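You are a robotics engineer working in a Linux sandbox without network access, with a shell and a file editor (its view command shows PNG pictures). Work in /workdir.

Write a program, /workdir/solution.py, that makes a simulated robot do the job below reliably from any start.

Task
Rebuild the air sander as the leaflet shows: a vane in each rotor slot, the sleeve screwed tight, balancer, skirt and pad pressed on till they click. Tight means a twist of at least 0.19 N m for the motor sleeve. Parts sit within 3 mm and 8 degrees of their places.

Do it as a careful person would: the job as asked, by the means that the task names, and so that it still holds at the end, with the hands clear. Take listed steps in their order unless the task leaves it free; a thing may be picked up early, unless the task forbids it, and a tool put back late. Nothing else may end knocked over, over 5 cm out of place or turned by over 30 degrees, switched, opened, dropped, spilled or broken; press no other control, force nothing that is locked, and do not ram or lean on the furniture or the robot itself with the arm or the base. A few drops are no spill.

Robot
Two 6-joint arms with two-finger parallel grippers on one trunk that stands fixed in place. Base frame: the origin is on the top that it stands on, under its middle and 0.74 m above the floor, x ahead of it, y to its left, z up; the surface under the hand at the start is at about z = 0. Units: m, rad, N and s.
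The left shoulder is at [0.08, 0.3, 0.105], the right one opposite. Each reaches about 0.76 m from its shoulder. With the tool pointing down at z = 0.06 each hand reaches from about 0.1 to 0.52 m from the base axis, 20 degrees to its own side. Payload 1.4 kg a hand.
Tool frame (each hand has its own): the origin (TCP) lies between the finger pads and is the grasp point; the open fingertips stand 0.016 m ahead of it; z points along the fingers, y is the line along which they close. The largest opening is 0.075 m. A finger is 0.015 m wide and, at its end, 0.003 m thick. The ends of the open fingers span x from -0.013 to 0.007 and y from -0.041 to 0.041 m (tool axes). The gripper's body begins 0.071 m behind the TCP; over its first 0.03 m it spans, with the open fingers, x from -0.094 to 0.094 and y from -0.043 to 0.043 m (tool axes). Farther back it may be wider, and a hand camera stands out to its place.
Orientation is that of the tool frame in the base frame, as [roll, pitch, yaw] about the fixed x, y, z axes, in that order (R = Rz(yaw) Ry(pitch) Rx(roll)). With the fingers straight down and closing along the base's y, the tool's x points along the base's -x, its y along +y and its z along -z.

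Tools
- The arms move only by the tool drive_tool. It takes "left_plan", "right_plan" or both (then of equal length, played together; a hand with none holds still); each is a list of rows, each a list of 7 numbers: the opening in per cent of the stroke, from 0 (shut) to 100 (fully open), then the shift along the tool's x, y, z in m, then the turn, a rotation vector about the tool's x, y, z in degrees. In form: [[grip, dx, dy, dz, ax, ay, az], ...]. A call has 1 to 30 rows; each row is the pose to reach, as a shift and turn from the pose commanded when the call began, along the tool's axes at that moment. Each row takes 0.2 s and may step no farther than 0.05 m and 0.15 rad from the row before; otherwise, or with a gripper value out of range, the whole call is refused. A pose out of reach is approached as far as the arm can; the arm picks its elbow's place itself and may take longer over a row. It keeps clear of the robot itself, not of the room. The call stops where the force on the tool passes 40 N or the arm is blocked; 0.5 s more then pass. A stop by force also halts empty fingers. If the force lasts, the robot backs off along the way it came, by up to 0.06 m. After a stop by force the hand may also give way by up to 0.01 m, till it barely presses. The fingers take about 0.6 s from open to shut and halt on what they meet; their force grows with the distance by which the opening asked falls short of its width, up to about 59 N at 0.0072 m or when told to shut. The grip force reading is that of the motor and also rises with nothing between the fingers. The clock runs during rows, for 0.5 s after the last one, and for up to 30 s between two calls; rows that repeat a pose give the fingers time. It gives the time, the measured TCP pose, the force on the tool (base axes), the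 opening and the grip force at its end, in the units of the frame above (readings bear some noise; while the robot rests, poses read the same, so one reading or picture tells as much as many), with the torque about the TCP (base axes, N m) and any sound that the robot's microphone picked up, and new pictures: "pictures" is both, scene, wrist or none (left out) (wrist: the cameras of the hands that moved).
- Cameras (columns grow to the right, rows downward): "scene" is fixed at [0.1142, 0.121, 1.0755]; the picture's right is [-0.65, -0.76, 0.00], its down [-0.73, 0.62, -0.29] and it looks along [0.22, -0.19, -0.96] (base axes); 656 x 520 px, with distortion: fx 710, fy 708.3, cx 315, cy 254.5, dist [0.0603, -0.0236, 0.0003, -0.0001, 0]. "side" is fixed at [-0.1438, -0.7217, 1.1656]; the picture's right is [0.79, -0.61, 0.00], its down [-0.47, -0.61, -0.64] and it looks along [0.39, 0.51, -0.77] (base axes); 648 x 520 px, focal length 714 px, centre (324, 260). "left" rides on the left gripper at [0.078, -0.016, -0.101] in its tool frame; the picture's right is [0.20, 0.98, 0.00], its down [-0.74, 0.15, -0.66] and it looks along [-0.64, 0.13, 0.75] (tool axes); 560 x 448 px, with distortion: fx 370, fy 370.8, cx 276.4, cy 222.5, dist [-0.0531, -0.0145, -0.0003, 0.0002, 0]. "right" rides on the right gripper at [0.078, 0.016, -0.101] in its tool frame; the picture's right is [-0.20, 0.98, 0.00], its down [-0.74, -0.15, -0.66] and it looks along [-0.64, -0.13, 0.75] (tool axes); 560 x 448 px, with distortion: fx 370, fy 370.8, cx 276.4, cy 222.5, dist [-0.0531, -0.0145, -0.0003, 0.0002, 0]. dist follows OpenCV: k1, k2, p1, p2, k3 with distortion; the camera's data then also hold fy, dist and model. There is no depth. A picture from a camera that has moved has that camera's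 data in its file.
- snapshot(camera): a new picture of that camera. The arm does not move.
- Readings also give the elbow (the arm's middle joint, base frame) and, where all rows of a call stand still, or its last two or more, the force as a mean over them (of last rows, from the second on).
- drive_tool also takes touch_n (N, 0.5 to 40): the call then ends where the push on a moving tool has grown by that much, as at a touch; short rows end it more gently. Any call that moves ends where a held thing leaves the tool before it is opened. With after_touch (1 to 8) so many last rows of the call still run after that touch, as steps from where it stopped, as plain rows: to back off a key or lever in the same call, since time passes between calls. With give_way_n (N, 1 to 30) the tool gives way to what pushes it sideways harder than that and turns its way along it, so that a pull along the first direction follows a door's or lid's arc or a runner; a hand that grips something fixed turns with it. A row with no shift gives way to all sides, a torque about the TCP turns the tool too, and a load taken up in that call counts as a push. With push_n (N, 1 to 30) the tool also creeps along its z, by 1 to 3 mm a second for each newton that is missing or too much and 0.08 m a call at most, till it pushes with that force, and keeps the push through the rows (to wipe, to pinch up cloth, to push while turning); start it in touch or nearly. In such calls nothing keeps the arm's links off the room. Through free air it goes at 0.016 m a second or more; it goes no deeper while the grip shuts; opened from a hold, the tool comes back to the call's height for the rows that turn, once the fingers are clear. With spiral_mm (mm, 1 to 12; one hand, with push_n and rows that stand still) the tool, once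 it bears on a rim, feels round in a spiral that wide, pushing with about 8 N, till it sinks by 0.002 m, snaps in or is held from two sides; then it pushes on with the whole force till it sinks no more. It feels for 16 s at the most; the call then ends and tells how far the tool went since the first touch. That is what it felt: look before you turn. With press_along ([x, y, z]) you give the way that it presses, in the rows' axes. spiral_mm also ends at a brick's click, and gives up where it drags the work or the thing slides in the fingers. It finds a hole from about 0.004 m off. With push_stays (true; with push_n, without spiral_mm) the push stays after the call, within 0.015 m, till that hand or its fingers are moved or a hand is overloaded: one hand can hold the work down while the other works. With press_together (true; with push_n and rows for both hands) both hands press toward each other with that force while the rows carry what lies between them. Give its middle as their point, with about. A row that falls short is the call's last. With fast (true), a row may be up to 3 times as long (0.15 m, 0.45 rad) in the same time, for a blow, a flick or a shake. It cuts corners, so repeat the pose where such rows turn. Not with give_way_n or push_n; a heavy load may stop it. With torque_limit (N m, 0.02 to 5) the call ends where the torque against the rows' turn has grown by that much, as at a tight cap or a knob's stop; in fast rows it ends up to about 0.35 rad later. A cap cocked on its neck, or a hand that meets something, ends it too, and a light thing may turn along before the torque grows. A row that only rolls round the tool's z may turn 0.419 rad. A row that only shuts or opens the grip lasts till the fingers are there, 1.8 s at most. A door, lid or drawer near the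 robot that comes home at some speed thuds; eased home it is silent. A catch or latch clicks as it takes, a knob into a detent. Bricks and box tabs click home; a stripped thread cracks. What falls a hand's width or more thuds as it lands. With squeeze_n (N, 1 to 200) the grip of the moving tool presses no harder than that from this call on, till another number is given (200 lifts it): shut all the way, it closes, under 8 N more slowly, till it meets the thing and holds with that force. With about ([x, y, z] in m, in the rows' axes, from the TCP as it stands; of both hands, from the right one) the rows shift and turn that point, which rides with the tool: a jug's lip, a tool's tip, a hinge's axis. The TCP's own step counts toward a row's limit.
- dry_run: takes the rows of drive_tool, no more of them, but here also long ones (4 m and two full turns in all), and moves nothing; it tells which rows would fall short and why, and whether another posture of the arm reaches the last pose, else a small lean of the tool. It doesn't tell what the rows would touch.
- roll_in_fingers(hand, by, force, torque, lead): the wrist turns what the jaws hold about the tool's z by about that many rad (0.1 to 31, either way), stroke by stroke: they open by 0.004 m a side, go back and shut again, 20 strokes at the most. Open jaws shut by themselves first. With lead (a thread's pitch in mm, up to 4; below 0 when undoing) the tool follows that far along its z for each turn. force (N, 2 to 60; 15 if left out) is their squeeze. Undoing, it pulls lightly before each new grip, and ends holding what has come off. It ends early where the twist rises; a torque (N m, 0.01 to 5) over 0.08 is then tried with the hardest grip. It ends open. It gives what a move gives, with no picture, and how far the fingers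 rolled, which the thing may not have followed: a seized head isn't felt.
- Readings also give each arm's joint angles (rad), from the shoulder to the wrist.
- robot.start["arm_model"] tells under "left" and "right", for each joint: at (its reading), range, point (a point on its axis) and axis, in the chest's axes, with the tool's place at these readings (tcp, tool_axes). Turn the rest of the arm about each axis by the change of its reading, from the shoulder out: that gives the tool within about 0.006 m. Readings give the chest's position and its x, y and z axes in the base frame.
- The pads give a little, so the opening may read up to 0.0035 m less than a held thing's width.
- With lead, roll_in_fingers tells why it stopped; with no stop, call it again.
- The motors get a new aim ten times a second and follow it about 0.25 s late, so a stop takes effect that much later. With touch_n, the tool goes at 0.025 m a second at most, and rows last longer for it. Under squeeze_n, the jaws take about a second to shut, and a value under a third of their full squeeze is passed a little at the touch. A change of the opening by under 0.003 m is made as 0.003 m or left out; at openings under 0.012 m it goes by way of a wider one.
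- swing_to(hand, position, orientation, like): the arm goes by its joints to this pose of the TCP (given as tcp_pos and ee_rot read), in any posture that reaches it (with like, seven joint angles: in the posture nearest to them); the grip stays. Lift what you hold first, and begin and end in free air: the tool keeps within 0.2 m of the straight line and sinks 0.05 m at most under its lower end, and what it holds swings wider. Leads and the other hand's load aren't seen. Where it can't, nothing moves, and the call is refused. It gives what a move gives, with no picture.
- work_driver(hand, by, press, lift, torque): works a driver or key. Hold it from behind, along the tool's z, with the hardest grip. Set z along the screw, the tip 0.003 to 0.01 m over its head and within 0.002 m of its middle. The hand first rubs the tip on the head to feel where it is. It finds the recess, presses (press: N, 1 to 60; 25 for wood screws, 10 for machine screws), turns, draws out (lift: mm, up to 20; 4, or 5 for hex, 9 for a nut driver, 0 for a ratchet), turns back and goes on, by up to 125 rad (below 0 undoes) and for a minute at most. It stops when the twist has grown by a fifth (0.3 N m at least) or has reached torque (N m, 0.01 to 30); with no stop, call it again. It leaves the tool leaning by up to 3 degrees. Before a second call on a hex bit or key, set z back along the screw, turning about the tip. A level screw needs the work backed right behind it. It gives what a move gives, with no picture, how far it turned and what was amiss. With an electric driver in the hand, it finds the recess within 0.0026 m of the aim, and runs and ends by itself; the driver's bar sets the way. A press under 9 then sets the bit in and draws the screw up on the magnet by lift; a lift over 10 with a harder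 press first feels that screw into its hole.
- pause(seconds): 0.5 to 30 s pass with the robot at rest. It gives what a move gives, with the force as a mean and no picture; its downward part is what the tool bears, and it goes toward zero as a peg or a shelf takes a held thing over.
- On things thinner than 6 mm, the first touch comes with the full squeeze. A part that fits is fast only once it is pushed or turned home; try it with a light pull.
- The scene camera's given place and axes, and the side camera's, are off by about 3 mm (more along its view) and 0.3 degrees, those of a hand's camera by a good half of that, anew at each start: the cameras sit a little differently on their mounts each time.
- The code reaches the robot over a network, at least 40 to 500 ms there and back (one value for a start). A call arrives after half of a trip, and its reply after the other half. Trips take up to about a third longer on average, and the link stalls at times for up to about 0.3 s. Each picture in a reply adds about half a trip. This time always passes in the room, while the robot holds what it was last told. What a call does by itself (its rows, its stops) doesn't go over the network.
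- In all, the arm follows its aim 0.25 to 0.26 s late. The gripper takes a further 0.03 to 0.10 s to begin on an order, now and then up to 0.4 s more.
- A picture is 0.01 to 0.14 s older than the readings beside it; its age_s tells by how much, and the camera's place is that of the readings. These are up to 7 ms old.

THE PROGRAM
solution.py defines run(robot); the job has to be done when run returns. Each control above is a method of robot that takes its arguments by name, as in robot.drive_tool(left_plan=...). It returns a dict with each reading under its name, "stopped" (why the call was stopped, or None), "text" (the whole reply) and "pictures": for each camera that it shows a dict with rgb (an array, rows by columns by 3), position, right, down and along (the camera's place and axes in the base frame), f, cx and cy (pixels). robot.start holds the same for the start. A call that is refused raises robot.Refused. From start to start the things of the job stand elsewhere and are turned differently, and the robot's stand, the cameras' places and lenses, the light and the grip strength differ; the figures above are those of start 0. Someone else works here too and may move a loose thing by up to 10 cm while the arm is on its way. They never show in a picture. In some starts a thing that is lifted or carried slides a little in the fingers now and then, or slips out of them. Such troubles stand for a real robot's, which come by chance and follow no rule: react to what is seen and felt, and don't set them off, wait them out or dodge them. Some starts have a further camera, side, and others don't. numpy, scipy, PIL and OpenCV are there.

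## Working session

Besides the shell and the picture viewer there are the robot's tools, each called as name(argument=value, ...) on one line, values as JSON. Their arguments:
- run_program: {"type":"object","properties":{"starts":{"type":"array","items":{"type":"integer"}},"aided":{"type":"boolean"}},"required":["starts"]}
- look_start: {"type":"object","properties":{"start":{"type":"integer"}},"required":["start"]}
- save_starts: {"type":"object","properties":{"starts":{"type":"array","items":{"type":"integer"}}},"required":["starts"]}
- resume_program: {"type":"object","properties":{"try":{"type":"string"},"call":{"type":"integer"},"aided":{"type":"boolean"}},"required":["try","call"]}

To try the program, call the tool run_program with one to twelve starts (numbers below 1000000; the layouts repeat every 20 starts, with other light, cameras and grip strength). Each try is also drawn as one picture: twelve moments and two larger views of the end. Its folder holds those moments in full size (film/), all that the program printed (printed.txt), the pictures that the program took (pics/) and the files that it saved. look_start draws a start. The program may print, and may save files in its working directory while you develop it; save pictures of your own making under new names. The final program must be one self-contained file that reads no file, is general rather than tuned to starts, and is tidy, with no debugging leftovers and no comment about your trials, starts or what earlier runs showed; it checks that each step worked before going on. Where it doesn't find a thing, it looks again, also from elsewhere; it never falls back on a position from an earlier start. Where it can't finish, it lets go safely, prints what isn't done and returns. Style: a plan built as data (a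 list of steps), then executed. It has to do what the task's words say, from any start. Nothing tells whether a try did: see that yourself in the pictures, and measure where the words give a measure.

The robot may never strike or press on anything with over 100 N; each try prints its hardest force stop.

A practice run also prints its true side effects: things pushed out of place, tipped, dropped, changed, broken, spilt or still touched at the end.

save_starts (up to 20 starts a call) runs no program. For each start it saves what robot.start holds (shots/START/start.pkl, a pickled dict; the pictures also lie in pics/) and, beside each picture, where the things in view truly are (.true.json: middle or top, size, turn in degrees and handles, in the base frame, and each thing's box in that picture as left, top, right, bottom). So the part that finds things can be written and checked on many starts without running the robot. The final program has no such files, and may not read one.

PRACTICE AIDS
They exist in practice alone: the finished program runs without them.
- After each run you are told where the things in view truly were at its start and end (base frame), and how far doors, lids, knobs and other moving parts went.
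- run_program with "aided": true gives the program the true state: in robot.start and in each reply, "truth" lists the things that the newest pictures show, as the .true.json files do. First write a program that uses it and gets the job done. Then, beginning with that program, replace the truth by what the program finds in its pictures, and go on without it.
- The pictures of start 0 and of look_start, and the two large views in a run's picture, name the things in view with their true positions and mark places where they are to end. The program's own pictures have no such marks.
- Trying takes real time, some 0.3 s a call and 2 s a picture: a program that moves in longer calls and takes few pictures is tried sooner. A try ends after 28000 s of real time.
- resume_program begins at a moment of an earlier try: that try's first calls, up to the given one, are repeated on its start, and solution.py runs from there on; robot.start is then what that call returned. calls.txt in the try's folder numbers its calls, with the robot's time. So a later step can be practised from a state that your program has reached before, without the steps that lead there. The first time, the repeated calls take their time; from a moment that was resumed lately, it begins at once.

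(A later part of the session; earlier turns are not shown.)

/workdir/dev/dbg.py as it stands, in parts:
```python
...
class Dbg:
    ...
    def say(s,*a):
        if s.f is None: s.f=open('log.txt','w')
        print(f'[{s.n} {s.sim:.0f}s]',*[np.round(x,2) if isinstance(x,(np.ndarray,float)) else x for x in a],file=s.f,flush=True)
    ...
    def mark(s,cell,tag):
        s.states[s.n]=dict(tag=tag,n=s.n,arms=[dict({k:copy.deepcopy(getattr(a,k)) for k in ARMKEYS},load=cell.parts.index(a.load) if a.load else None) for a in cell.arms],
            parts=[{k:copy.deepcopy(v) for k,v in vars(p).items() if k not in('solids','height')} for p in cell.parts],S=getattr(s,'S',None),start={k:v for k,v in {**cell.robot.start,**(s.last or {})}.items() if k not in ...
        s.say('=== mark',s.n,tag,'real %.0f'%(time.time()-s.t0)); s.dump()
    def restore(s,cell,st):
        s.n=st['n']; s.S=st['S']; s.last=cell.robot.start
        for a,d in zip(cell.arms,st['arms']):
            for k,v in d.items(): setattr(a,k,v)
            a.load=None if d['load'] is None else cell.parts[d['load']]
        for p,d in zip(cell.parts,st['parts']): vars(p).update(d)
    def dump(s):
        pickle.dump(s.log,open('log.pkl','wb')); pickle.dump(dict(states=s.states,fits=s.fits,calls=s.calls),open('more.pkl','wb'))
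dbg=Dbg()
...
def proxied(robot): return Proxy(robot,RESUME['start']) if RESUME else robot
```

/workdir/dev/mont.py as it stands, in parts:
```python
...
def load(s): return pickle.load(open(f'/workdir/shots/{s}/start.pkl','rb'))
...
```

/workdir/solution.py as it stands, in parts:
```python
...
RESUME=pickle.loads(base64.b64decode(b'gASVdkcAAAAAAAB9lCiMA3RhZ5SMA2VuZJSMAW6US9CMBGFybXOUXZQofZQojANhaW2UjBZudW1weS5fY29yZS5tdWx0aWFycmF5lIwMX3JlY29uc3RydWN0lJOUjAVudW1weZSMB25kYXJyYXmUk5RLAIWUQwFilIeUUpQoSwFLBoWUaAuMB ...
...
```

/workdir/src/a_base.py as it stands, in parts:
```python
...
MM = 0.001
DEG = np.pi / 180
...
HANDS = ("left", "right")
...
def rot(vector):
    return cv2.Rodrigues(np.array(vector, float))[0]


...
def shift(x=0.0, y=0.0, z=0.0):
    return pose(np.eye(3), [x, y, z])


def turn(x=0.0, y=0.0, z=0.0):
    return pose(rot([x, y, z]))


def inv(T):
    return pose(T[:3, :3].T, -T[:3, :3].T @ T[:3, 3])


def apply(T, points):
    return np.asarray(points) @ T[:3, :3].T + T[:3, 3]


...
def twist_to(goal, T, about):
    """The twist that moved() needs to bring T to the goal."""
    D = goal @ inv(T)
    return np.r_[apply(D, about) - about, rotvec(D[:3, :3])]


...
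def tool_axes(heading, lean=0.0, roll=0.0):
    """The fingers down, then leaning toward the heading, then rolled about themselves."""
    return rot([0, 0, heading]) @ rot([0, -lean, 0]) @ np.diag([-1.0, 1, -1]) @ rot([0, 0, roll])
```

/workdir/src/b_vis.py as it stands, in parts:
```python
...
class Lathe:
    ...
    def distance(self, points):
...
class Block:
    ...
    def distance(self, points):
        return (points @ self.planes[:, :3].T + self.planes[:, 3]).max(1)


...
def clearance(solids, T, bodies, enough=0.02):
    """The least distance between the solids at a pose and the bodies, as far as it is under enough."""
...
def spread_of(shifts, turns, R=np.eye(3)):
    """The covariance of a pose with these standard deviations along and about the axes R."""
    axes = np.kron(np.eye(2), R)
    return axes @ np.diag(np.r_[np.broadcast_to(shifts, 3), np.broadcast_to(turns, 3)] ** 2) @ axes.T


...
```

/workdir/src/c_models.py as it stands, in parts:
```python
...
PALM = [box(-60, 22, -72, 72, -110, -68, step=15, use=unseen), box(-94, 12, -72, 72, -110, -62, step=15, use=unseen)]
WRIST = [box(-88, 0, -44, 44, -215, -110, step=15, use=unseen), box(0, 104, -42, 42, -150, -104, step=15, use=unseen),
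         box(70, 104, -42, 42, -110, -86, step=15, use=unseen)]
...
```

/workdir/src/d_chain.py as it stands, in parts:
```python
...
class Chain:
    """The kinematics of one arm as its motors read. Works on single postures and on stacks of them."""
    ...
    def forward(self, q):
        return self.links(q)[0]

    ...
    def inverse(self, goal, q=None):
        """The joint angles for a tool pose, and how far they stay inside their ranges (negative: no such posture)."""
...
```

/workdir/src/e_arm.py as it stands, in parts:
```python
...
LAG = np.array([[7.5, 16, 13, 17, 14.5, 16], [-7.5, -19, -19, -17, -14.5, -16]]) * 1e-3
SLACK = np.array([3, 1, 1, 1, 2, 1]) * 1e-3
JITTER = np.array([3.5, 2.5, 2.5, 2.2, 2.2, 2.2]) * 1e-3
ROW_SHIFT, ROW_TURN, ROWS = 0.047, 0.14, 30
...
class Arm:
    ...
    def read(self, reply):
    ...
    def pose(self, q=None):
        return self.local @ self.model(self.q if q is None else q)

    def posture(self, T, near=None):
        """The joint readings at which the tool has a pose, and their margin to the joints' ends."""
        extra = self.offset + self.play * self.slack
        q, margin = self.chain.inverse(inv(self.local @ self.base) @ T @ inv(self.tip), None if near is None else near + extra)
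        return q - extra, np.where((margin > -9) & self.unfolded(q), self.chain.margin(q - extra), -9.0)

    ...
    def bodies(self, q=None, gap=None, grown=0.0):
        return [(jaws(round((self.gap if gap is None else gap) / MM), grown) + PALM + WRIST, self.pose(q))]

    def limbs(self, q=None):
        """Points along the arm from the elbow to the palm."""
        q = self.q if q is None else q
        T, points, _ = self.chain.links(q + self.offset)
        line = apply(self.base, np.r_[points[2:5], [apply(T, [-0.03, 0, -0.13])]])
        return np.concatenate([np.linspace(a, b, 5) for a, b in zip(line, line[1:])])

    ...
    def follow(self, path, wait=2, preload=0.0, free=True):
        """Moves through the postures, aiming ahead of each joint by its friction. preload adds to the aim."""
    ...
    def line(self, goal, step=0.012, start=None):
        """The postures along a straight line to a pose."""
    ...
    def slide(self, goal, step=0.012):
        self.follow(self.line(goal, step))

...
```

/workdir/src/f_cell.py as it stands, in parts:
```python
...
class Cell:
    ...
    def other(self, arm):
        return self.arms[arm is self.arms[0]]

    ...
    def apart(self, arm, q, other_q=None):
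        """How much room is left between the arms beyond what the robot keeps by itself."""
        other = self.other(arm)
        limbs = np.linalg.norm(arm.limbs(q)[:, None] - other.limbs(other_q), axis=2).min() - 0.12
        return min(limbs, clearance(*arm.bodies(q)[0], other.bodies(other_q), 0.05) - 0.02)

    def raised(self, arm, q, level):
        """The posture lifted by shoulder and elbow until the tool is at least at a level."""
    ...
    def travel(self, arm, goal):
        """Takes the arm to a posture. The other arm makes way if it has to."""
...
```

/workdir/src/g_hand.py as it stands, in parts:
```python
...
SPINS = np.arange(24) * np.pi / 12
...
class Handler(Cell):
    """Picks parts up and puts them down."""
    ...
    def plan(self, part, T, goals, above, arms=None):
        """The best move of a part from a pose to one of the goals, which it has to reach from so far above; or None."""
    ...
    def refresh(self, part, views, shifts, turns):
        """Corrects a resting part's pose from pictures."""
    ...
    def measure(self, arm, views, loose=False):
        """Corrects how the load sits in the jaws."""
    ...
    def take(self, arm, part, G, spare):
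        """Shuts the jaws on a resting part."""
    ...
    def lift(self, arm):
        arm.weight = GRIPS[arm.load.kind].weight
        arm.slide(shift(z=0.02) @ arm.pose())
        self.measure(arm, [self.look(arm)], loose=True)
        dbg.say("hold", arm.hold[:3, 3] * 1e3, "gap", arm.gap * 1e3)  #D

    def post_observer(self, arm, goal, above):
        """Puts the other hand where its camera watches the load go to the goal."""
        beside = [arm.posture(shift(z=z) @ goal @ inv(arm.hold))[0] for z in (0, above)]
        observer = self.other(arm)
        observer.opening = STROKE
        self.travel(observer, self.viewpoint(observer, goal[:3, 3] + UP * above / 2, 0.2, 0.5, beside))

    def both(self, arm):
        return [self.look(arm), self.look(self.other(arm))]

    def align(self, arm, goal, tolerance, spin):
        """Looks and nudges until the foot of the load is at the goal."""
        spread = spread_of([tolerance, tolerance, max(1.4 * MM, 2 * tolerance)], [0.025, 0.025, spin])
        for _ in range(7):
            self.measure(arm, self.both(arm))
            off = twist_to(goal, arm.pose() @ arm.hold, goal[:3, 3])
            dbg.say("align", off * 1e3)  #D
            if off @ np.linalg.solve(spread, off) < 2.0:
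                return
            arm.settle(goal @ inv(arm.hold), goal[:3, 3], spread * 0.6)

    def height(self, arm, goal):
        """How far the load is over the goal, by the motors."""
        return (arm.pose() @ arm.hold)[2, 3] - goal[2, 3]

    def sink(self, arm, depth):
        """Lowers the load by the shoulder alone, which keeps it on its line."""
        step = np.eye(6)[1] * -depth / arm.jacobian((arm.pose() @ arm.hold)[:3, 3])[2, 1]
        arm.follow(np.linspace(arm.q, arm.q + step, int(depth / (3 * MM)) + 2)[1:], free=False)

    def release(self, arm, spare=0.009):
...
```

```bash
cd /workdir && grep -n "mark\|  ! \|shut\|hold\|sunk\|spin\|dev " runs/012_start0/log.txt | cut -c1-220; cat dev/ov.py dev/dw.py dev/mont.py; cat runs/012_start0/printed.txt | tail -20
```

```text
1:[208 0s] === mark 208 vane real 1
2:[208 0s] dev -0.08
15:[220 236s] shut vane 1.8 58.8
19:[222 237s] hold [ 5.89  0.43 27.84] gap 1.8
21:[224 244s] === mark 224 vane above real 40
89:[275 292s] sunk [ 0.73  0.2   6.54 18.47  6.23 -8.63] [-0.32 35.39 -3.1  -2.35  0.41  2.99]
92:[279 294s] === mark 279 vane real 165
93:[279 294s] dev -2.58
103:[291 311s] shut rotor 9.0 58.7
104:[291 311s] spin right 1.19 0.47
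107:[295 317s] dev -0.03
119:[306 333s] shut vane 1.8 59.3
123:[308 334s] hold [ 5.23  0.54 27.63] gap 1.8
124:[310 341s] === mark 310 vane above real 236
191:[360 388s] sunk [-0.73  0.68 -1.59 31.72 20.53 -4.01] [ 0.58 14.9  -2.4  -0.08  3.18  2.83]
194:[364 390s] === mark 364 vane real 359
195:[364 390s] dev -2.54
204:[375 406s] shut rotor 9.0 58.9
205:[375 406s] spin right 1.23 0.49
208:[379 412s] dev 0.0
217:[388 425s] shut vane 1.8 59.2
221:[390 426s] hold [ 4.24  0.61 26.42] gap 1.8
222:[392 434s] === mark 392 vane above real 449
233:[398 439s] sunk [ 0.32  0.09  6.43  5.41  5.36 -3.41] [ 2.66 37.92 -7.33  1.19  2.2   2.09]
236:[402 441s] === mark 402 vane real 481
237:[402 441s] dev 2.51
244:[411 454s] shut rotor 9.0 59.0
245:[411 454s] spin right 1.26 0.5
248:[415 461s] dev 0.0
257:[424 473s] shut vane 1.8 59.4
261:[426 475s] hold [ 5.82  0.68 27.68] gap 1.8
262:[428 482s] === mark 428 vane above real 563
290:[447 498s] sunk [-0.25  0.48 -1.09 19.58 23.27 10.78] [ 1.71 21.48 -7.4  -2.55 -2.36 -1.01]
293:[451 501s] === mark 451 vane real 624
294:[451 501s] dev 1.26
302:[459 512s] shut vane 1.8 58.7
306:[461 513s] hold [ 6.82  0.63 28.17] gap 1.8
307:[463 519s] === mark 463 vane above real 661
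372:[510 562s] sunk [-0.44 -0.63 -1.54  2.34 21.18  7.43] [-0.61 22.92 -6.82 -1.77 -5.04  1.8 ]
375:[514 565s] === mark 514 front plate real 865
381:[521 574s] shut front plate 37.4 59.0
384:[523 576s] hold [ 3.34 -0.42 18.73] gap 37.4
385:[524 579s]   ! drive_tool stopped in row 10 (left hand): the arm was blocked (arm near the other arm); the commanded pose is now the measured one ['stops so far: 1', 'stopped in row 10 (left hand): the arm was blocke
386:[525 580s]   ! swing_to None ['stops so far: 1']
"""ov.py run start first last [every]: montage of the fit overlays"""
from mont import *
r,s,a,b=map(int,sys.argv[1:5]); pat=sys.argv[5:] 
d=glob.glob(f'/workdir/runs/{r:03d}_start{s}*')[0]
F=[f for f in sorted(glob.glob(d+'/o_*.jpg')) if a<=int(os.path.basename(f).split('_')[1])<=b]
if pat: F=[f for f in F if str(int(os.path.basename(f).split('_')[1])) in pat]
print(len(F)); F=F[-20:]; n=4 if len(F)<=12 else 5; z=340 if n==4 else 272
save('a',grid([cv2.resize(cv2.imread(f)[...,::-1],(z,z),interpolation=cv2.INTER_AREA) for f in F],n))
import sys,time,pickle
for f in ('a_base','b_vis','c_models','d_chain'): exec(open(f'/workdir/src/{f}.py').read())
from mont import *
np.set_printoptions(precision=3,suppress=True,linewidth=190)
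def rpy(a): return Rotation.from_euler('xyz',a).as_matrix()
def meas(r,h): return pose(rpy(r[h+'_ee_rot']),r[h+'_tcp_pos'])
def draw(view,things,f=2,crop=None,flipit=True,others=()):
    x0,y0,x1,y1=crop if crop is not None else (0,0,view.rgb.shape[1],view.rgb.shape[0])
    im=cv2.resize(view.rgb[y0:y1,x0:x1],None,fx=f,fy=f,interpolation=cv2.INTER_CUBIC)
    for i,(s,T) in enumerate(things):
        p,uv,n=view.outline(s,T,[t for j,t in enumerate(things) if j!=i]+list(others))
        for u in uv:
            c=((u-[x0,y0]+.5)*f-.5)*16
            cv2.circle(im,(int(c[0]),int(c[1])),int(16*min(1.3,.6*f)),[(0,255,0),(255,0,255),(0,255,255),(255,255,0)][i%4],-1,cv2.LINE_AA,4)
    return im[::-1,::-1].copy() if flipit else im
def around(view,P,half):
    u=view.project(np.array(P)); h,w=view.rgb.shape[:2]
    x=int(np.clip(u[0]-half,0,w-2*half)); y=int(np.clip(u[1]-half,0,h-2*half)); return (x,y,x+2*half,y+2*half)
def fitmount(d,h):
    v=View(d['pictures'][h]); v.T=MOUNT[h].copy(); v.screens=[(PALM,np.eye(4))]
    F=locate([v],fingers(round(d[h+'_finger_gap']*1000,1)),np.eye(4),spread_of(.0017,.003),v.eye.copy())
    return inv(F.T)@MOUNT[h]
def origin(rec):
    for n,k,r in rec:
        for t in (r or {}).get('truth',[]):
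            if t['name']=='sander work board': return shift(t['centre'][0]-.005,t['centre'][1]+.005,0)
import json
def picfiles(n,s):
    return sorted(glob.glob(f'/workdir/runs/{n:03d}_start{s}/pics/*.png'),key=lambda f:int(os.path.basename(f).split('_')[0]))
def readpic(f):
    d=json.load(open(f[:-4]+'.json')); d['rgb']=cv2.imread(f)[...,::-1].copy(); return d
def looks(n,s):
    L=runs(n,s); F=[f for f in picfiles(n,s) if not os.path.basename(f).startswith('000') and f.endswith(('left.png','right.png'))]
    assert len(F)>=len(L),(len(F),len(L))
    for l,f in zip(L,F): l['file']=f; assert l['hand'] in f
    return L
def view(l):
    v=View(readpic(l['file'])); v.T=l['T'].copy(); v.screens=[(fingers(round(max(l['gap'],0)*2000)/2,.7)+PALM,l['tool'])]; return v
import pickle, numpy as np, cv2, sys
def load(s): return pickle.load(open(f'/workdir/shots/{s}/start.pkl','rb'))
def save(name,img): cv2.imwrite(f'/workdir/v/{name}.png', img[...,::-1] if img.ndim==3 else img)
def grid(ims,n):
    h=max(i.shape[0] for i in ims); w=max(i.shape[1] for i in ims)
    r=(len(ims)+n-1)//n
    out=np.zeros((r*h,n*w,3),np.uint8)
    for k,i in enumerate(ims):
        if i.ndim==2: i=np.dstack([i]*3)
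        out[(k//n)*h:(k//n)*h+i.shape[0],(k%n)*w:(k%n)*w+i.shape[1]]=i
    return out
import glob,os
def run(n): return pickle.load(open(glob.glob(f'/workdir/runs/{int(n):03d}_*/**/log.pkl',recursive=True)[0],'rb'))
def pics(rec): return [(i,c,p) for i,(n,k,r) in enumerate(rec) if r and 'pictures' in r for c,p in r['pictures'].items()]
def up(im,f=2): return cv2.resize(im,None,fx=f,fy=f,interpolation=cv2.INTER_CUBIC)
def runs(n,s): return pickle.load(open(glob.glob(f'/workdir/runs/{int(n):03d}_start{s}/log.pkl')[0],'rb'))
def flip(p): return p['rgb'][::-1,::-1].copy()
def plot(series,w=500,h=260,title='',dots=True):
    im=np.full((h,w,3),255,np.uint8); X=np.concatenate([s[0] for s in series]); Y=np.concatenate([s[1] for s in series])
    x0,x1,y0,y1=X.min(),X.max()+1e-9,Y.min(),Y.max()+1e-9
    for (x,y),c in zip(series,[(200,0,0),(0,0,200),(0,150,0),(200,120,0),(150,0,150),(0,150,150)]*5):
        p=np.c_[(np.array(x)-x0)/(x1-x0)*(w-20)+10,h-10-(np.array(y)-y0)/(y1-y0)*(h-35)].astype(np.int32)
        cv2.polylines(im,[p],False,c,1,cv2.LINE_AA)
        if dots:
            for a in p: cv2.circle(im,tuple(map(int,a)),2,c,-1)
    cv2.putText(im,f'{title} x {x0:.3g}..{x1:.3g} y {y0:.3g}..{y1:.3g}',(5,15),0,.45,(0,0,0),1,cv2.LINE_AA); cv2.rectangle(im,(0,0),(w-1,h-1),(0,0,0))
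    return im
    try: go(cell)
         ~~^^^^^^
  File "solution.py", line 1241, in go
    cell.post_observer(arm,goal,above)
    ~~~~~~~~~~~~~~~~~~^^^^^^^^^^^^^^^^
  File "solution.py", line 1081, in post_observer
    self.travel(observer, self.viewpoint(observer, goal[:3, 3] + UP * above / 2, 0.2, 0.5, beside))
    ~~~~~~~~~~~^^^^^^^^^^^^^^^^^^^^^^^^^^^^^^^^^^^^^^^^^^^^^^^^^^^^^^^^^^^^^^^^^^^^^^^^^^^^^^^^^^^^
  File "solution.py", line 936, in travel
    self.go(arm, corners)
    ~~~~~~~^^^^^^^^^^^^^^
  File "solution.py", line 944, in go
    arm.follow(path, wait=1)
    ~~~~~~~~~~^^^^^^^^^^^^^^
  File "solution.py", line 721, in follow
    self.send(aims + aims[-1:] * wait, 0.12 if free else 0.6)
    ~~~~~~~~~^^^^^^^^^^^^^^^^^^^^^^^^^^^^^^^^^^^^^^^^^^^^^^^^
  File "solution.py", line 706, in send
    raise Failed(f"the {self.hand} arm was stopped: {reply['stopped'] or 'it fell short'}")
<run_path>.Failed: the left arm was stopped: stopped in row 10 (left hand): the arm was blocked (arm near the other arm); the commanded pose is now the measured one
```

```bash
cd /workdir && sed -n '21,60p;84,92p;186,194p;222,236p;286,293p;368,375p' runs/012_start0/log.txt | cut -c1-170; cd dev; python3 ov.py 12 0 270 515 274 279 359 364 394 396 402 446 451 509 514
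```

```text
[224 244s] === mark 224 vane above real 40
[225 244s]   look left q=0.71 n=226 d= [-0.89 -0.45  0.45 -1.49 -0.5  -1.93]
[226 244s]   look right q=0.75 n=400 d= [ 0.04 -0.04 -0.18 -0.18  0.77 -0.2 ]
[226 244s]     fit vane q=0.63 n=57 at [ -8.07   9.58 120.02] up [ 0.02 -0.33] yaw -44.4 d [-0.21  0.29 -0.11 -0.72 -0.28 -1.68]
[226 244s]     fit rotor q=0.67 n=247 at [-0.01  0.11 80.95] up [-0.02  0.27] yaw 135.0 d [ -0.22   0.27   0.07  -2.5   -1.82 -13.65]
[227 246s]       step l [ -1   0  26 -31 -10  -8] [ -4  -2  22 -26 -11  -5]
[228 246s]   look left q=0.71 n=225 d= [-0.16  0.17  0.08 -2.01 -0.4   1.68]
[229 246s]   look right q=0.75 n=402 d= [-0.22 -0.18 -0.41 -1.07  1.6   0.02]
[229 246s]     fit vane q=0.60 n=57 at [ -8.46   7.8  115.92] up [0.05 0.04] yaw -44.9 d [-0.12  0.08  0.01  0.12  0.48 -0.65]
[229 246s] align [ 0.68  0.08 -1.97  0.76 -0.86 -2.78]
[230 248s]       step l [  0   6   0   0   0 -10] [ 3  1  1 -1  1 -7]
[231 249s]       step l [ 0  5  0  0  8 10] [ 1  7 -2  2 13 13]
[232 250s]       step l [0 0 0 0 0 2] [ 0  0 -2  1 -1  2]
[233 250s]   look left q=0.71 n=226 d= [-1.65 -1.27  0.28 -2.45  0.99 -4.32]
[234 250s]   look right q=0.75 n=406 d= [-0.11 -0.23 -0.22 -0.34  0.92 -0.1 ]
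[234 250s]     fit vane q=0.49 n=57 at [ -6.54   9.13 113.87] up [ 0.04 -0.56] yaw -44.2 d [ 0.03 -0.09 -0.02  1.61  2.65 -0.5 ]
[234 250s] align [ -1.27  -1.22   0.09  -9.79  -0.65 -13.52]
[235 252s]       step l [ 0  0  0  0 -9  0] [  0  -1   2  -3 -10   0]
[236 253s]       step l [ 0  0  0  0  0 12] [ 0  0 -1  1  1 11]
[237 254s]       step l [  0   0   0   0  -8 -20] [ -1  -1   1  -1 -15 -21]
[238 255s]       step l [  0   0   0   0   0 -21] [ -1   0  -1   1   0 -21]
[239 257s]       step l [0 0 0 0 0 6] [ 0  0 -1  1  1  6]
[240 257s]   look left q=0.69 n=225 d= [-0.19  0.19  0.3  -0.53 -1.11  0.32]
[241 257s]   look right q=0.75 n=410 d= [-0.22  0.05 -0.23 -1.43  0.68  0.57]
[241 257s]     fit vane q=0.58 n=59 at [ -8.5    6.6  113.97] up [ 0.26 -0.44] yaw -46.3 d [ 0.29 -0.14 -0.17  1.2   0.81 -0.09]
[241 257s] align [ 0.69  1.3  -0.03 -7.71 -4.55 21.74]
[242 258s]       step l [ 0  0  0  2 12 19] [ 1 -1  1  0 17 18]
[243 260s]       step l [ 0  0  0  0  0 -4] [ 0  1 -2  2 -1 -5]
[244 261s]       step l [ 0  0  0  0  0 -5] [ 0  0  0 -1 -1 -7]
[245 262s]       step l [0 0 0 2 0 0] [ 0 -2  3  3 -2  0]
[246 263s]       step l [ 0  0  0 -4  0 -7] [ 2  1 -1 -7  4 -4]
[247 263s]   look left q=0.72 n=228 d= [-1.46 -1.24  0.39 -2.9  -0.32 -2.8 ]
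[248 263s]   look right q=0.74 n=412 d= [ 0.11 -0.24 -0.06 -0.63  0.22  0.07]
[248 263s]     fit vane q=0.50 n=58 at [ -6.46   8.37 114.22] up [-0.09 -0.86] yaw -45.5 d [-0.07 -0.    0.09  0.96  2.19 -0.32]
[248 263s] align [ -1.33  -0.5   -0.26 -14.95   1.49   8.97]
[249 265s]       step l [ 0  0  0  2  0 26] [-1  0 -1  8 -2 29]
[250 266s]       step l [ 0  0  0 -3  0 -3] [ 0 -1  2 -3  1 -6]
[251 268s]       step l [ 0  0  0 -3  0  4] [-2  1  0  1 -2  2]
[252 269s]       step l [  0   0   0  -3  -7 -10] [  0  -1   0  -8 -10 -12]
[253 270s]       step l [ 0  0  0  5  0 -2] [ 1  1 -1  7  0 -6]
[271 286s]       step l [ 0  0  0 -6  0 -3] [ 2  1 -2 -6  1 -3]
[272 287s]       step l [  0   0   0   0   0 -17] [  1   0   0  -1   0 -18]
[273 289s]       step l [ 0  0  0  2  0 -2] [-1 -2  4  3 -2 -5]
[274 290s]       step l [ 0  0  0 -4  0  3] [-1  2 -2 -7  2  2]
[275 292s]       step l [ 0 27  0  0  0  0] [ 1  8  3  0 -1 -1]
[275 292s] sunk [ 0.73  0.2   6.54 18.47  6.23 -8.63] [-0.32 35.39 -3.1  -2.35  0.41  2.99]
[278 294s]   look left q=0.69 n=246 d= [-1.06 -0.53 -0.11  0.31  0.99 -2.82]
[279 294s]   look right q=0.71 n=426 d= [ 0.44 -0.36 -0.17 -0.99  0.12 -1.4 ]
[279 294s] === mark 279 vane real 165
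[356 382s]       step l [0 0 0 2 0 8] [2 0 1 0 1 9]
[357 383s]       step l [  0   0   0   0   0 -11] [ 1 -1  1 -2  0 -8]
[358 385s]       step l [  0   0   0   2   0 -13] [ -1   0  -1   1  -3 -17]
[359 386s]       step l [0 0 0 2 0 3] [0 0 1 8 3 4]
[360 388s]       step l [ 0 24  0  0  0  0] [ 0 28  0 -2 -4 -2]
[360 388s] sunk [-0.73  0.68 -1.59 31.72 20.53 -4.01] [ 0.58 14.9  -2.4  -0.08  3.18  2.83]
[363 390s]   look left q=0.69 n=244 d= [ 0.43  0.19 -0.1  -1.52 -0.41  1.99]
[364 390s]   look right q=0.73 n=339 d= [ 0.47 -0.61  0.07 -1.61 -0.66 -1.08]
[364 390s] === mark 364 vane real 359
[392 434s] === mark 392 vane above real 449
[393 434s]   look left q=0.70 n=225 d= [ 0.05 -0.31  0.11 -0.09 -1.21 -0.63]
[394 434s]   look right q=0.75 n=288 d= [ 0.14 -0.14  0.21  0.23 -0.75 -0.56]
[394 434s]     fit vane q=0.61 n=48 at [ -7.67   9.19 121.77] up [ 0.25 -0.23] yaw -49.3 d [-0.95  1.03  0.52  1.96  2.02 -0.37]
[394 434s]     fit rotor q=0.59 n=241 at [ 0.46 -0.33 80.87] up [-0.27 -0.17] yaw -84.6 d [-0.08 -0.12 -0.1   0.3  -0.73  2.13]
[395 436s]       step l [  3  -2  36 -40   9  13] [  5  -1  33 -40  11  10]
[396 436s]   look left q=0.69 n=226 d= [-0.29 -0.28  0.32  0.01 -0.99 -0.88]
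[397 436s]   look right q=0.75 n=291 d= [ 0.21 -0.35 -0.14 -1.15 -0.54 -0.91]
[397 436s]     fit vane q=0.58 n=44 at [ -6.59   7.6  114.16] up [-0.11 -0.06] yaw -48.8 d [-0.27  0.12  0.13 -0.15  1.26 -0.72]
[397 436s] align [-0.22  0.33 -0.29 -1.13  1.91  3.47]
[398 439s]       step l [ 0 26  0  0  0  0] [-2  8  5 -3 -5  0]
[398 439s] sunk [ 0.32  0.09  6.43  5.41  5.36 -3.41] [ 2.66 37.92 -7.33  1.19  2.2   2.09]
[401 441s]   look left q=0.72 n=231 d= [ 0.6   0.61 -0.17 -1.09  0.19  2.4 ]
[402 441s]   look right q=0.75 n=295 d= [ 0.26 -0.41 -0.09 -0.71 -1.   -1.3 ]
[402 441s] === mark 402 vane real 481
[446 496s]   look right q=0.72 n=314 d= [ 0.31 -0.18  0.11 -0.71 -0.53 -1.19]
[446 496s]     fit vane q=0.58 n=53 at [ -7.5    8.05 112.59] up [ 0.36 -0.24] yaw -48.3 d [-0.   -0.06 -0.1  -1.27  0.23 -0.64]
[446 496s] align [  0.13  -0.09   1.42  -4.3   -6.22 -10.  ]
[447 498s]       step l [ 0 21  0  0  0  0] [-1 21  6 -3 -3  1]
[447 498s] sunk [-0.25  0.48 -1.09 19.58 23.27 10.78] [ 1.71 21.48 -7.4  -2.55 -2.36 -1.01]
[450 501s]   look left q=0.72 n=227 d= [-0.51 -0.53 -0.23 -0.47  1.04 -1.15]
[451 501s]   look right q=0.73 n=319 d= [ 0.36 -0.13  0.17 -0.49 -0.98 -1.34]
[451 501s] === mark 451 vane real 624
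[507 558s]       step l [ 0  0  0  0  0 -7] [ 0 -1  2 -3 -1 -9]
[508 559s]       step l [0 0 0 0 4 5] [ 0  2 -4  3  2  3]
[509 561s]       step l [0 0 0 0 2 3] [ 0 -1  1 -1  1  5]
[510 562s]       step l [ 0 25  0  0  0  0] [ 2 26  5 -3 -1  0]
[510 562s] sunk [-0.44 -0.63 -1.54  2.34 21.18  7.43] [-0.61 22.92 -6.82 -1.77 -5.04  1.8 ]
[513 565s]   look left q=0.62 n=216 d= [-1.47  1.75 -0.36  2.35  2.38 -0.02]
[514 565s]   look right q=0.73 n=426 d= [-0.16 -0.12 -0.69 -1.58  0.8   0.18]
[514 565s] === mark 514 front plate real 865
11
```

View /workdir/v/a.png

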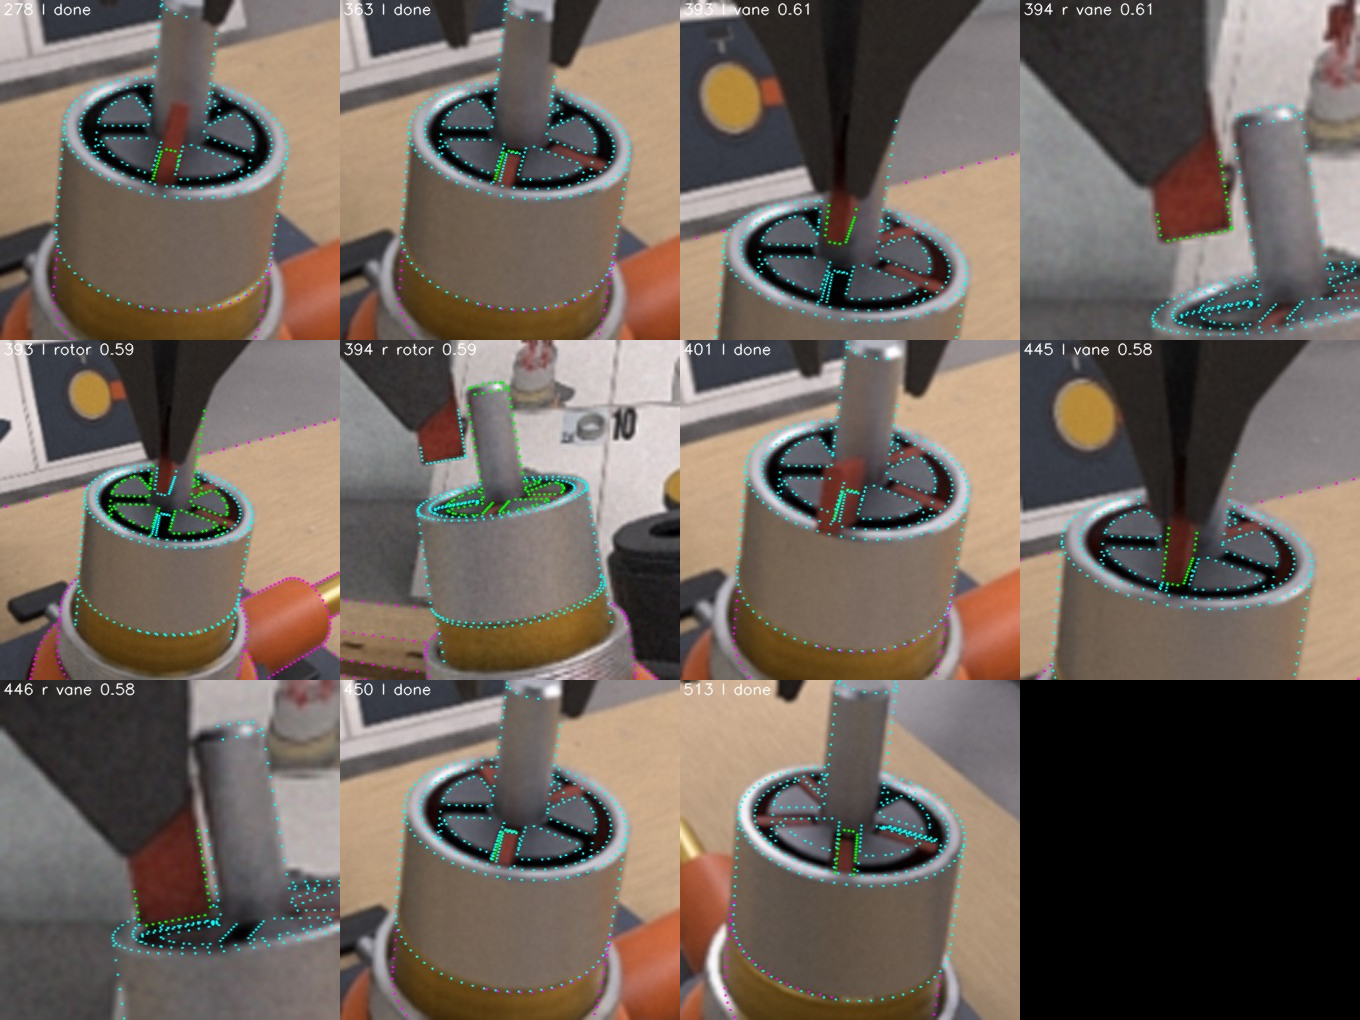

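```bash
cd /workdir/dev && cat > t.py <<'F'
from dw import *
exec(open('/workdir/src/e_arm.py').read()); exec(open('/workdir/src/f_cell.py').read()); exec(open('/workdir/src/g_hand.py').read()); exec(open('dbg.py').read())
M=pickle.load(open('/workdir/runs/012_start0/more.pkl','rb'))
st=M['states'][514]
class R: start=st['start']
cell=Handler(R); dbg.restore(cell,st)
for n,name,k,r in M['calls'][-4:]:
    for a in cell.arms: a.read(r)
    L,Rr=cell.arms
    print(n,name,r['stopped'],L.q,Rr.q,L.pose()[:3,3],Rr.pose()[:3,3],cell.apart(L,L.q))
    d=np.linalg.norm(L.limbs()[:,None]-Rr.limbs(),axis=2); print(d.min(),np.unravel_index(d.argmin(),d.shape),clearance(*L.bodies()[0],Rr.bodies(),.2))
    if r['stopped']: print(r['text'][-700:]); print(np.array(k['left_plan']))
print(L.limbs(),Rr.limbs())
F
python3 t.py; ls ../runs/012_start0 | grep -v '^o_' ; ls ../runs/012_start0/film
```

```text
521 drive_tool None [ 0.64  0.64  0.85  1.48  1.   -1.52] [1.07 0.1  2.07 0.52 1.62 0.12] [0.03 0.01 0.16] [-0.13  0.01  0.03] 0.012728492766099348
0.18928925402976823 (np.int64(14), np.int64(9)) 0.03272849276609935
522 drive_tool None [ 0.64  0.64  0.85  1.48  1.   -1.52] [1.07 0.08 2.   0.6  1.62 0.12] [0.03 0.01 0.16] [-0.13  0.01  0.05] 0.0057607794009493125
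0.18002951140881904 (np.int64(2), np.int64(9)) 0.025760779400949313
524 drive_tool stopped in row 10 (left hand): the arm was blocked (arm near the other arm); the commanded pose is now the measured one [ 0.7   0.24  1.13  1.26  1.17 -1.12] [1.07 0.08 2.   0.6  1.62 0.12] [-0.01  0.04  0.24] [-0.13  0.01  0.05] 0.009542521071060947
0.17330837075234368 (np.int64(14), np.int64(9)) 0.029542521071060947
_joint angles: [0.7, 0.237, 0.0, 1.124, 1.26, 1.166, -1.121]
left_elbow: [0.123, 0.2471, 0.3621]
right_tcp_pos: [0.2316, 0.0058, 0.0647]
right_ee_rot: [3.135, 0.457, -2.208]
right_ft_force: [-0.5, -0.3, -0.3]
right_torque: [0.0, 0.01, -0.01]
right_finger_gap: 0.0374
right_grip_force: 59.2
right_joint angles: [1.068, 0.082, 0.0, 2.004, 0.602, 1.623, 0.12]
right_elbow: [0.0798, -0.2639, 0.3682]
left joints allow a turn about the tool's z of: [0.0, -3.316]
chest position: [-0.0001, -0.0001, 0.1052]
chest axes: [[1.0, 0.0, 0.0], [0.0, 1.0, 0.0], [0.0, 0.0, 1.0]]
stops so far: 1
stopped in row 10 (left hand): the arm was blocked (arm near the other arm); the commanded pose is now the measured one
[[100.    -0.02   0.01  -0.02  -4.58   0.13   2.92]
 [100.    -0.03   0.01  -0.04  -9.18   0.21   5.81]
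 [100.    -0.05   0.01  -0.07 -13.28   0.     8.53]
 [100.    -0.05   0.01  -0.07 -13.28   0.     8.53]
 [100.    -0.05   0.    -0.07 -14.91   2.35   2.41]
 [100.    -0.05  -0.01  -0.08 -17.54   3.47  -2.73]
 [100.    -0.05  -0.02  -0.08 -20.43   4.2   -7.92]
 [100.    -0.06  -0.03  -0.09 -23.56   4.5  -13.17]
 [100.    -0.06  -0.05  -0.09 -26.88   4.35 -18.46]
 [100.    -0.06  -0.06  -0.09 -30.34   3.72 -23.79]
 [100.    -0.06  -0.07  -0.09 -33.89   2.59 -29.13]
 [100.    -0.06  -0.09  -0.09 -37.49   0.94 -34.49]
 [100.    -0.06  -0.1   -0.09 -41.08  -1.24 -39.85]
 [100.    -0.06  -0.11  -0.09 -44.62  -3.97 -45.2 ]
 [100.    -0.05  -0.12  -0.09 -48.04  -7.24 -50.53]
 [100.    -0.05  -0.13  -0.09 -51.3  -11.07 -55.82]
 [100.    -0.05  -0.13  -0.09 -51.3  -11.07 -55.82]
 [100.    -0.04  -0.13  -0.06 -48.74  -7.25 -57.65]
 [100.    -0.04  -0.13  -0.06 -48.74  -7.25 -57.65]
 [100.    -0.04  -0.13  -0.06 -48.74  -7.25 -57.65]]
525 swing_to None [ 0.7   0.24  1.12  1.27  1.16 -1.14] [1.07 0.08 2.   0.6  1.62 0.12] [-0.01  0.04  0.24] [-0.13  0.01  0.05] 0.009492675863700659
0.17202633549828703 (np.int64(14), np.int64(9)) 0.02949267586370066
[[-0.23  0.27  0.35]
 [-0.18  0.23  0.38]
 [-0.14  0.19  0.41]
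 [-0.1   0.16  0.43]
 [-0.05  0.12  0.46]
 [-0.05  0.12  0.46]
 [-0.04  0.11  0.45]
 [-0.03  0.1   0.44]
 [-0.01  0.09  0.42]
 [-0.    0.08  0.41]
 [-0.    0.08  0.41]
 [-0.01  0.08  0.4 ]
 [-0.01  0.08  0.39]
 [-0.02  0.09  0.37]
 [-0.02  0.09  0.36]] [[-0.27 -0.24  0.36]
 [-0.24 -0.19  0.34]
 [-0.21 -0.14  0.32]
 [-0.18 -0.09  0.31]
 [-0.15 -0.03  0.29]
 [-0.15 -0.03  0.29]
 [-0.15 -0.02  0.28]
 [-0.14 -0.    0.26]
 [-0.13  0.01  0.25]
 [-0.12  0.02  0.24]
 [-0.12  0.02  0.24]
 [-0.13  0.02  0.22]
 [-0.13  0.01  0.21]
 [-0.13 -0.    0.2 ]
 [-0.14 -0.01  0.18]]
calls.txt
film
film.png
log.pkl
log.txt
more.pkl
pics
printed.txt
solution.py
00_220s.png
01_246s.png
02_260s.png
03_289s.png
04_324s.png
05_359s.png
06_379s.png
07_422s.png
08_470s.png
09_521s.png
10_549s.png
11_580s.png
```

View /workdir/runs/012_start0/film/11_580s.png

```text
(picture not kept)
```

```bash
cd /workdir/dev && cat > t.py <<'F'
from dw import *
exec(open('/workdir/src/e_arm.py').read()); exec(open('/workdir/src/f_cell.py').read()); exec(open('/workdir/src/g_hand.py').read()); exec(open('dbg.py').read())
M=pickle.load(open('/workdir/runs/012_start0/more.pkl','rb'))
st=M['states'][514]
class R: start=st['start']
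cell=Handler(R); dbg.restore(cell,st)
L,Rr=cell.arms
def three(ql,qr):
    def hl(a,qa,b,qb):
        (so,T),=a.bodies(qa); p=apply(inv(T),b.limbs(qb)); return min(s.distance(p).min() for s in so)
    return np.array([np.linalg.norm(L.limbs(ql)[:,None]-Rr.limbs(qr),axis=2).min(),clearance(*L.bodies(ql)[0],Rr.bodies(qr),.2),hl(L,ql,Rr,qr),hl(Rr,qr,L,ql)])*1e3
ok=[]
for n,name,k,r in M['calls']:
    for a in cell.arms: a.read(r)
    if r['stopped']:
        print('stop',three(L.q,Rr.q))
        q=prev
        for i,row in enumerate(k['left_plan'][:14]):
            T=L.chain.forward(prev)@pose(rot(np.array(row[4:])*DEG),row[1:4]); q,_=L.chain.inverse(T,q); print(i+1,three(q,Rr.q))
        break
    prev=L.q
    if n%3==0: ok.append(three(L.q,Rr.q))
ok=np.array(ok); print(ok.min(0)); print(np.unique(ok.round(-0)[ok[:,1]<45],axis=0)[::4])
F
python3 t.py
```

```text
stop [173.31  29.54  58.72 140.42]
1 [182.26  20.09  53.04 105.78]
2 [185.94  27.76  52.58 129.11]
3 [193.62  32.56  68.13 149.36]
4 [193.62  32.56  68.13 149.36]
5 [184.12  31.32  57.98 143.41]
6 [179.07  30.97  56.26 141.55]
7 [174.41  31.89  54.99 139.46]
8 [170.21  26.86  54.17 137.15]
9 [166.59  26.4   53.77 134.61]
10 [163.62  28.2   52.7  131.84]
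11 [161.4   26.11  46.29 129.18]
12 [160.    23.91  41.07 125.81]
13 [159.47  21.73  37.34 122.21]
14 [159.84  16.48  35.28 118.58]
[180.03  25.97  56.73  79.94]
[[180.  26.  57. 108.]
 [190.  32.  92.  98.]
 [191.  35.  93.  98.]
 [199.  41. 122.  83.]
 [200.  41. 122.  83.]
 [200.  43. 124.  80.]
 [210.  30. 135.  85.]
 [211.  31. 135.  87.]
 [213.  33. 135.  90.]]
```

```bash
cd /workdir/dev && cat > t.py <<'F'
from dw import *
d=load(0); C={h:Chain(d,h) for h in HANDS}; print(C['left'].range.T)
import json
seen=[]
for s in range(20):
    t=json.load(open(glob.glob(f'/workdir/shots/{s}/pics/*scene.true.json')[0])) if glob.glob(f'/workdir/shots/{s}/pics/*scene.true.json') else json.load(open(glob.glob(f'/workdir/shots/{s}/**/*scene*.true.json',recursive=True)[0]))
    t=t['things'] if isinstance(t,dict) and 'things' in t else t
    b=[x for x in t if x['name']=='sander work board'][0]['centre']; p=np.array([b[0]-.005,b[1]+.005])
    h='left' if p[1]>0 else 'right'; c=C[h]; head=np.arctan2(*(p-c.point[0,:2])[::-1]); out=[]
    for z in (.095,.11,.125):
        for lean in (0,8):
            a=np.arange(-180,180,10)*DEG
            q,m=c.inverse(np.array([pose(tool_axes(head+x,lean*DEG),[*p,z]) for x in a]))
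            ok=a[m>0.0]/DEG; out.append(f'{len(ok)*10:3d}')
    print(s,p,'r %.3f'%np.linalg.norm(p-c.point[0,:2]),out)
F
python3 t.py
```

```text
[[-2.583 -1.536  0.035 -1.536  0.035 -2.059]
 [ 3.019  2.059  3.054  1.536  3.107  2.059]]
0 [ 0.36  -0.015] r 0.414 ['250', '250', '160', '250', '100', '210']
1 [0.36  0.035] r 0.400 ['250', '250', '250', '250', '140', '250']
2 [0.31  0.085] r 0.330 ['250', '250', '250', '250', '250', '250']
3 [ 0.31  -0.015] r 0.379 ['250', '250', '250', '250', '250', '250']
4 [0.36  0.035] r 0.400 ['250', '250', '250', '250', '140', '250']
5 [0.36  0.035] r 0.400 ['250', '250', '250', '250', '140', '250']
6 [0.36  0.085] r 0.369 ['250', '250', '250', '250', '250', '250']
7 [0.36  0.085] r 0.369 ['250', '250', '250', '250', '250', '250']
8 [0.36  0.035] r 0.400 ['250', '250', '250', '250', '140', '250']
9 [0.36  0.085] r 0.369 ['250', '250', '250', '250', '250', '250']
10 [0.36  0.035] r 0.400 ['250', '250', '250', '250', '140', '250']
11 [0.36  0.035] r 0.400 ['250', '250', '250', '250', '140', '250']
12 [ 0.36  -0.065] r 0.381 ['250', '250', '250', '250', '250', '250']
13 [0.31  0.085] r 0.330 ['250', '250', '250', '250', '250', '250']
14 [ 0.31  -0.015] r 0.379 ['250', '250', '250', '250', '250', '250']
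15 [ 0.36  -0.015] r 0.414 ['250', '250', '160', '250', '100', '210']
16 [0.36  0.085] r 0.369 ['250', '250', '250', '250', '250', '250']
17 [0.36  0.085] r 0.369 ['250', '250', '250', '250', '250', '250']
18 [0.31  0.035] r 0.364 ['250', '250', '250', '250', '250', '250']
19 [ 0.31  -0.015] r 0.379 ['250', '250', '250', '250', '250', '250']
```

```bash
cd /workdir && python3 - <<'F'
import re
def sub(f,a,b):
    s=open(f).read(); assert a in s,(f,a); open(f,'w').write(s.replace(a,b))
sub('src/f_cell.py','''        other = self.other(arm)
        limbs = np.linalg.norm(arm.limbs(q)[:, None] - other.limbs(other_q), axis=2).min() - 0.12
        return min(limbs, clearance(*arm.bodies(q)[0], other.bodies(other_q), 0.05) - 0.02)
''','''        other = self.other(arm)
        limbs, hands = [arm.limbs(q), other.limbs(other_q)], arm.bodies(q) + other.bodies(other_q)
        crosswise = min(s.distance(apply(inv(T), points)).min() for (_, T), points in zip(hands, limbs[::-1]) for s in PALM + WRIST)
        return min(np.linalg.norm(limbs[0][:, None] - limbs[1], axis=2).min() - 0.13, crosswise - 0.07, clearance(*hands[0], hands[1:], 0.05) - 0.022)
''')
sub('src/e_arm.py','JITTER = np.array([3.5, 2.5, 2.5, 2.2, 2.2, 2.2]) * 1e-3','JITTER = np.array([4.5, 2.5, 2.5, 2.2, 6, 2.0]) * 1e-3')
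sub('src/g_hand.py','''        spread = spread_of([tolerance, tolerance, max(1.4 * MM, 2 * tolerance)], [0.025, 0.025, spin])
        for _ in range(7):''','''        spread = spread_of([tolerance, tolerance, max(1.4 * MM, 2 * tolerance)], [0.03, 0.03, spin])
        for _ in range(7):''')
sub('src/g_hand.py','goal[:3, 3], spread * 0.6)','goal[:3, 3], spread * 0.6, 2)')
F
cat > dev/x9.py <<'F'
def run(robot):
    cell=Handler(proxied(robot))
    try: go(cell)
    finally: dbg.dump(); print('real',time.time()-dbg.t0)
def go(cell):
    dbg.restore(cell,RESUME)
    for a in cell.arms: a.lag=LAG.copy()
    for kind,z,entry,clear in (('front plate',111,26,26),('sleeve',80,0,57)):
        part=cell.part(kind); dbg.mark(cell,kind); seat=shift(z=z*MM); above=(clear+10)*MM
        move,spare=cell.plan(part,part.T,[seat@turn(z=a) for a in SPINS],above); arm,G,goal=move
        dbg.say('plan',arm.hand,'lean',np.arccos(-G[2,2])/DEG,arm.posture(part.T@G),arm.posture(goal@G))
        cell.take(arm,part,G,spare); cell.lift(arm)
        cell.post_observer(arm,goal,above)
        cell.travel(arm,arm.posture(shift(z=above)@goal@inv(arm.hold))[0])
        if clear>entry: cell.align(arm,shift(z=above)@goal,1.2*MM,.3)
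        hover=shift(z=(entry+3.5)*MM)@goal
        for k in range(4):
            arm.slide(hover@inv(arm.hold),.006)
            cell.align(arm,hover,.4*MM,.3)
            dbg.mark(cell,kind+' hover')
            cell.sink(arm,.009 if kind!='sleeve' else .007); dbg.say('sunk',twist_to(arm.pose()@arm.hold,goal,goal[:3,3])*1e3,(arm.aim-arm.q)*1e3)
            if kind=='sleeve' or cell.height(arm,goal)<(entry-2.5)*MM: break
        if kind!='sleeve':
            arm.follow(arm.line(shift(z=-cell.height(arm,goal)-.003)@arm.pose(),.004),free=False)
            dbg.say('sunk',twist_to(arm.pose()@arm.hold,goal,goal[:3,3])*1e3,(arm.aim-arm.q)*1e3)
        cell.measure(arm,cell.both(arm))
        dbg.mark(cell,kind+' down')
        cell.release(arm)
        cell.refresh(part,cell.both(arm),[1*MM,1*MM,2*MM],[.02,.02,.05]); part.seated=True
    dbg.mark(cell,'end')
F
dev/mk x9.py 9 0 208
```

```text
(no output)
```

resume_program(try="009_start0", call=208, aided=true)

```text
start 0: the program crashed; ended at 304 s after 79 calls; force stops 0; side effects: sander sleeve is still touched; picture: runs/013_start0/film.png
truly, at the start (base frame, m): rear end plate middle [0.256, -0.159, 0.021], turned -102.0 degrees; rotor middle [0.5, -0.097, 0.04], turned 109.0 degrees; motor cylinder middle [0.331, 0.326, 0.023], turned -84.0 degrees; vane middle [0.465, 0.28, 0.022], turned -90.0 degrees; vane middle [0.465, 0.242, 0.022], turned -90.0 degrees; vane middle [0.465, 0.204, 0.022], turned -90.0 degrees; vane middle [0.465, 0.166, 0.022], turned -90.0 degrees; vane middle [0.465, 0.128, 0.022], turned -90.0 degrees; front end plate middle [0.235, -0.007, 0.018], turned -140.0 degrees; motor sleeve middle [0.481, 0.01, 0.039], turned -32.0 degrees; balancer middle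 [0.368, -0.244, 0.022], turned 132.0 degrees; dust skirt middle [0.376, -0.388, 0.019], turned 117.0 degrees; sanding pad middle [0.484, -0.369, 0.023], turned 1.0 degrees; clamped sander body middle [0.36, -0.027, 0.046], turned -90.0 degrees; sander work board middle [0.365, -0.02, 0.012], turned -90.0 degrees; leaflet middle [0.646, 0.005, 0.133], turned -91.0 degrees
truly, at the end (base frame, m): rear end plate middle [0.36, -0.015, 0.083], turned -75.0 degrees; rotor middle [0.36, -0.015, 0.109], turned 135.0 degrees; motor cylinder middle [0.36, -0.015, 0.1], turned -131.0 degrees; vane middle [0.465, 0.28, 0.022], turned -90.0 degrees; vane middle [0.465, 0.242, 0.022], turned -90.0 degrees; vane middle [0.465, 0.204, 0.022], turned -90.0 degrees; vane middle [0.465, 0.166, 0.022], turned -90.0 degrees; vane middle [0.465, 0.128, 0.022], turned -90.0 degrees; front end plate middle [0.36, -0.015, 0.117], turned -150.0 degrees; motor sleeve middle [0.485, 0.012, 0.061], turned -32.0 degrees; balancer middle [0.368, -0.244, 0.022], turned 132.0 degrees; dust skirt middle [0.376, -0.388, 0.019], turned 117.0 degrees; sanding pad middle [0.484, -0.369, 0.023], turned 1.0 degrees; clamped sander body middle [0.36, -0.027, 0.046], turned -90.0 degrees; sander work board middle [0.365, -0.02, 0.012], turned -90.0 degrees; leaflet middle [0.646, 0.005, 0.133], turned -91.0 degrees
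real 184.72158312797546
Traceback (most recent call last):
  File "solution.py", line 1197, in run
    try: go(cell)
         ~~^^^^^^
  File "solution.py", line 1208, in go
    cell.travel(arm,arm.posture(shift(z=above)@goal@inv(arm.hold))[0])
    ~~~~~~~~~~~^^^^^^^^^^^^^^^^^^^^^^^^^^^^^^^^^^^^^^^^^^^^^^^^^^^^^^^
  File "solution.py", line 937, in travel
    self.go(arm, corners)
    ~~~~~~~^^^^^^^^^^^^^^
  File "solution.py", line 941, in go
    raise Failed(f"there is no free way for the {arm.hand} arm")
<run_path>.Failed: there is no free way for the right arm
```

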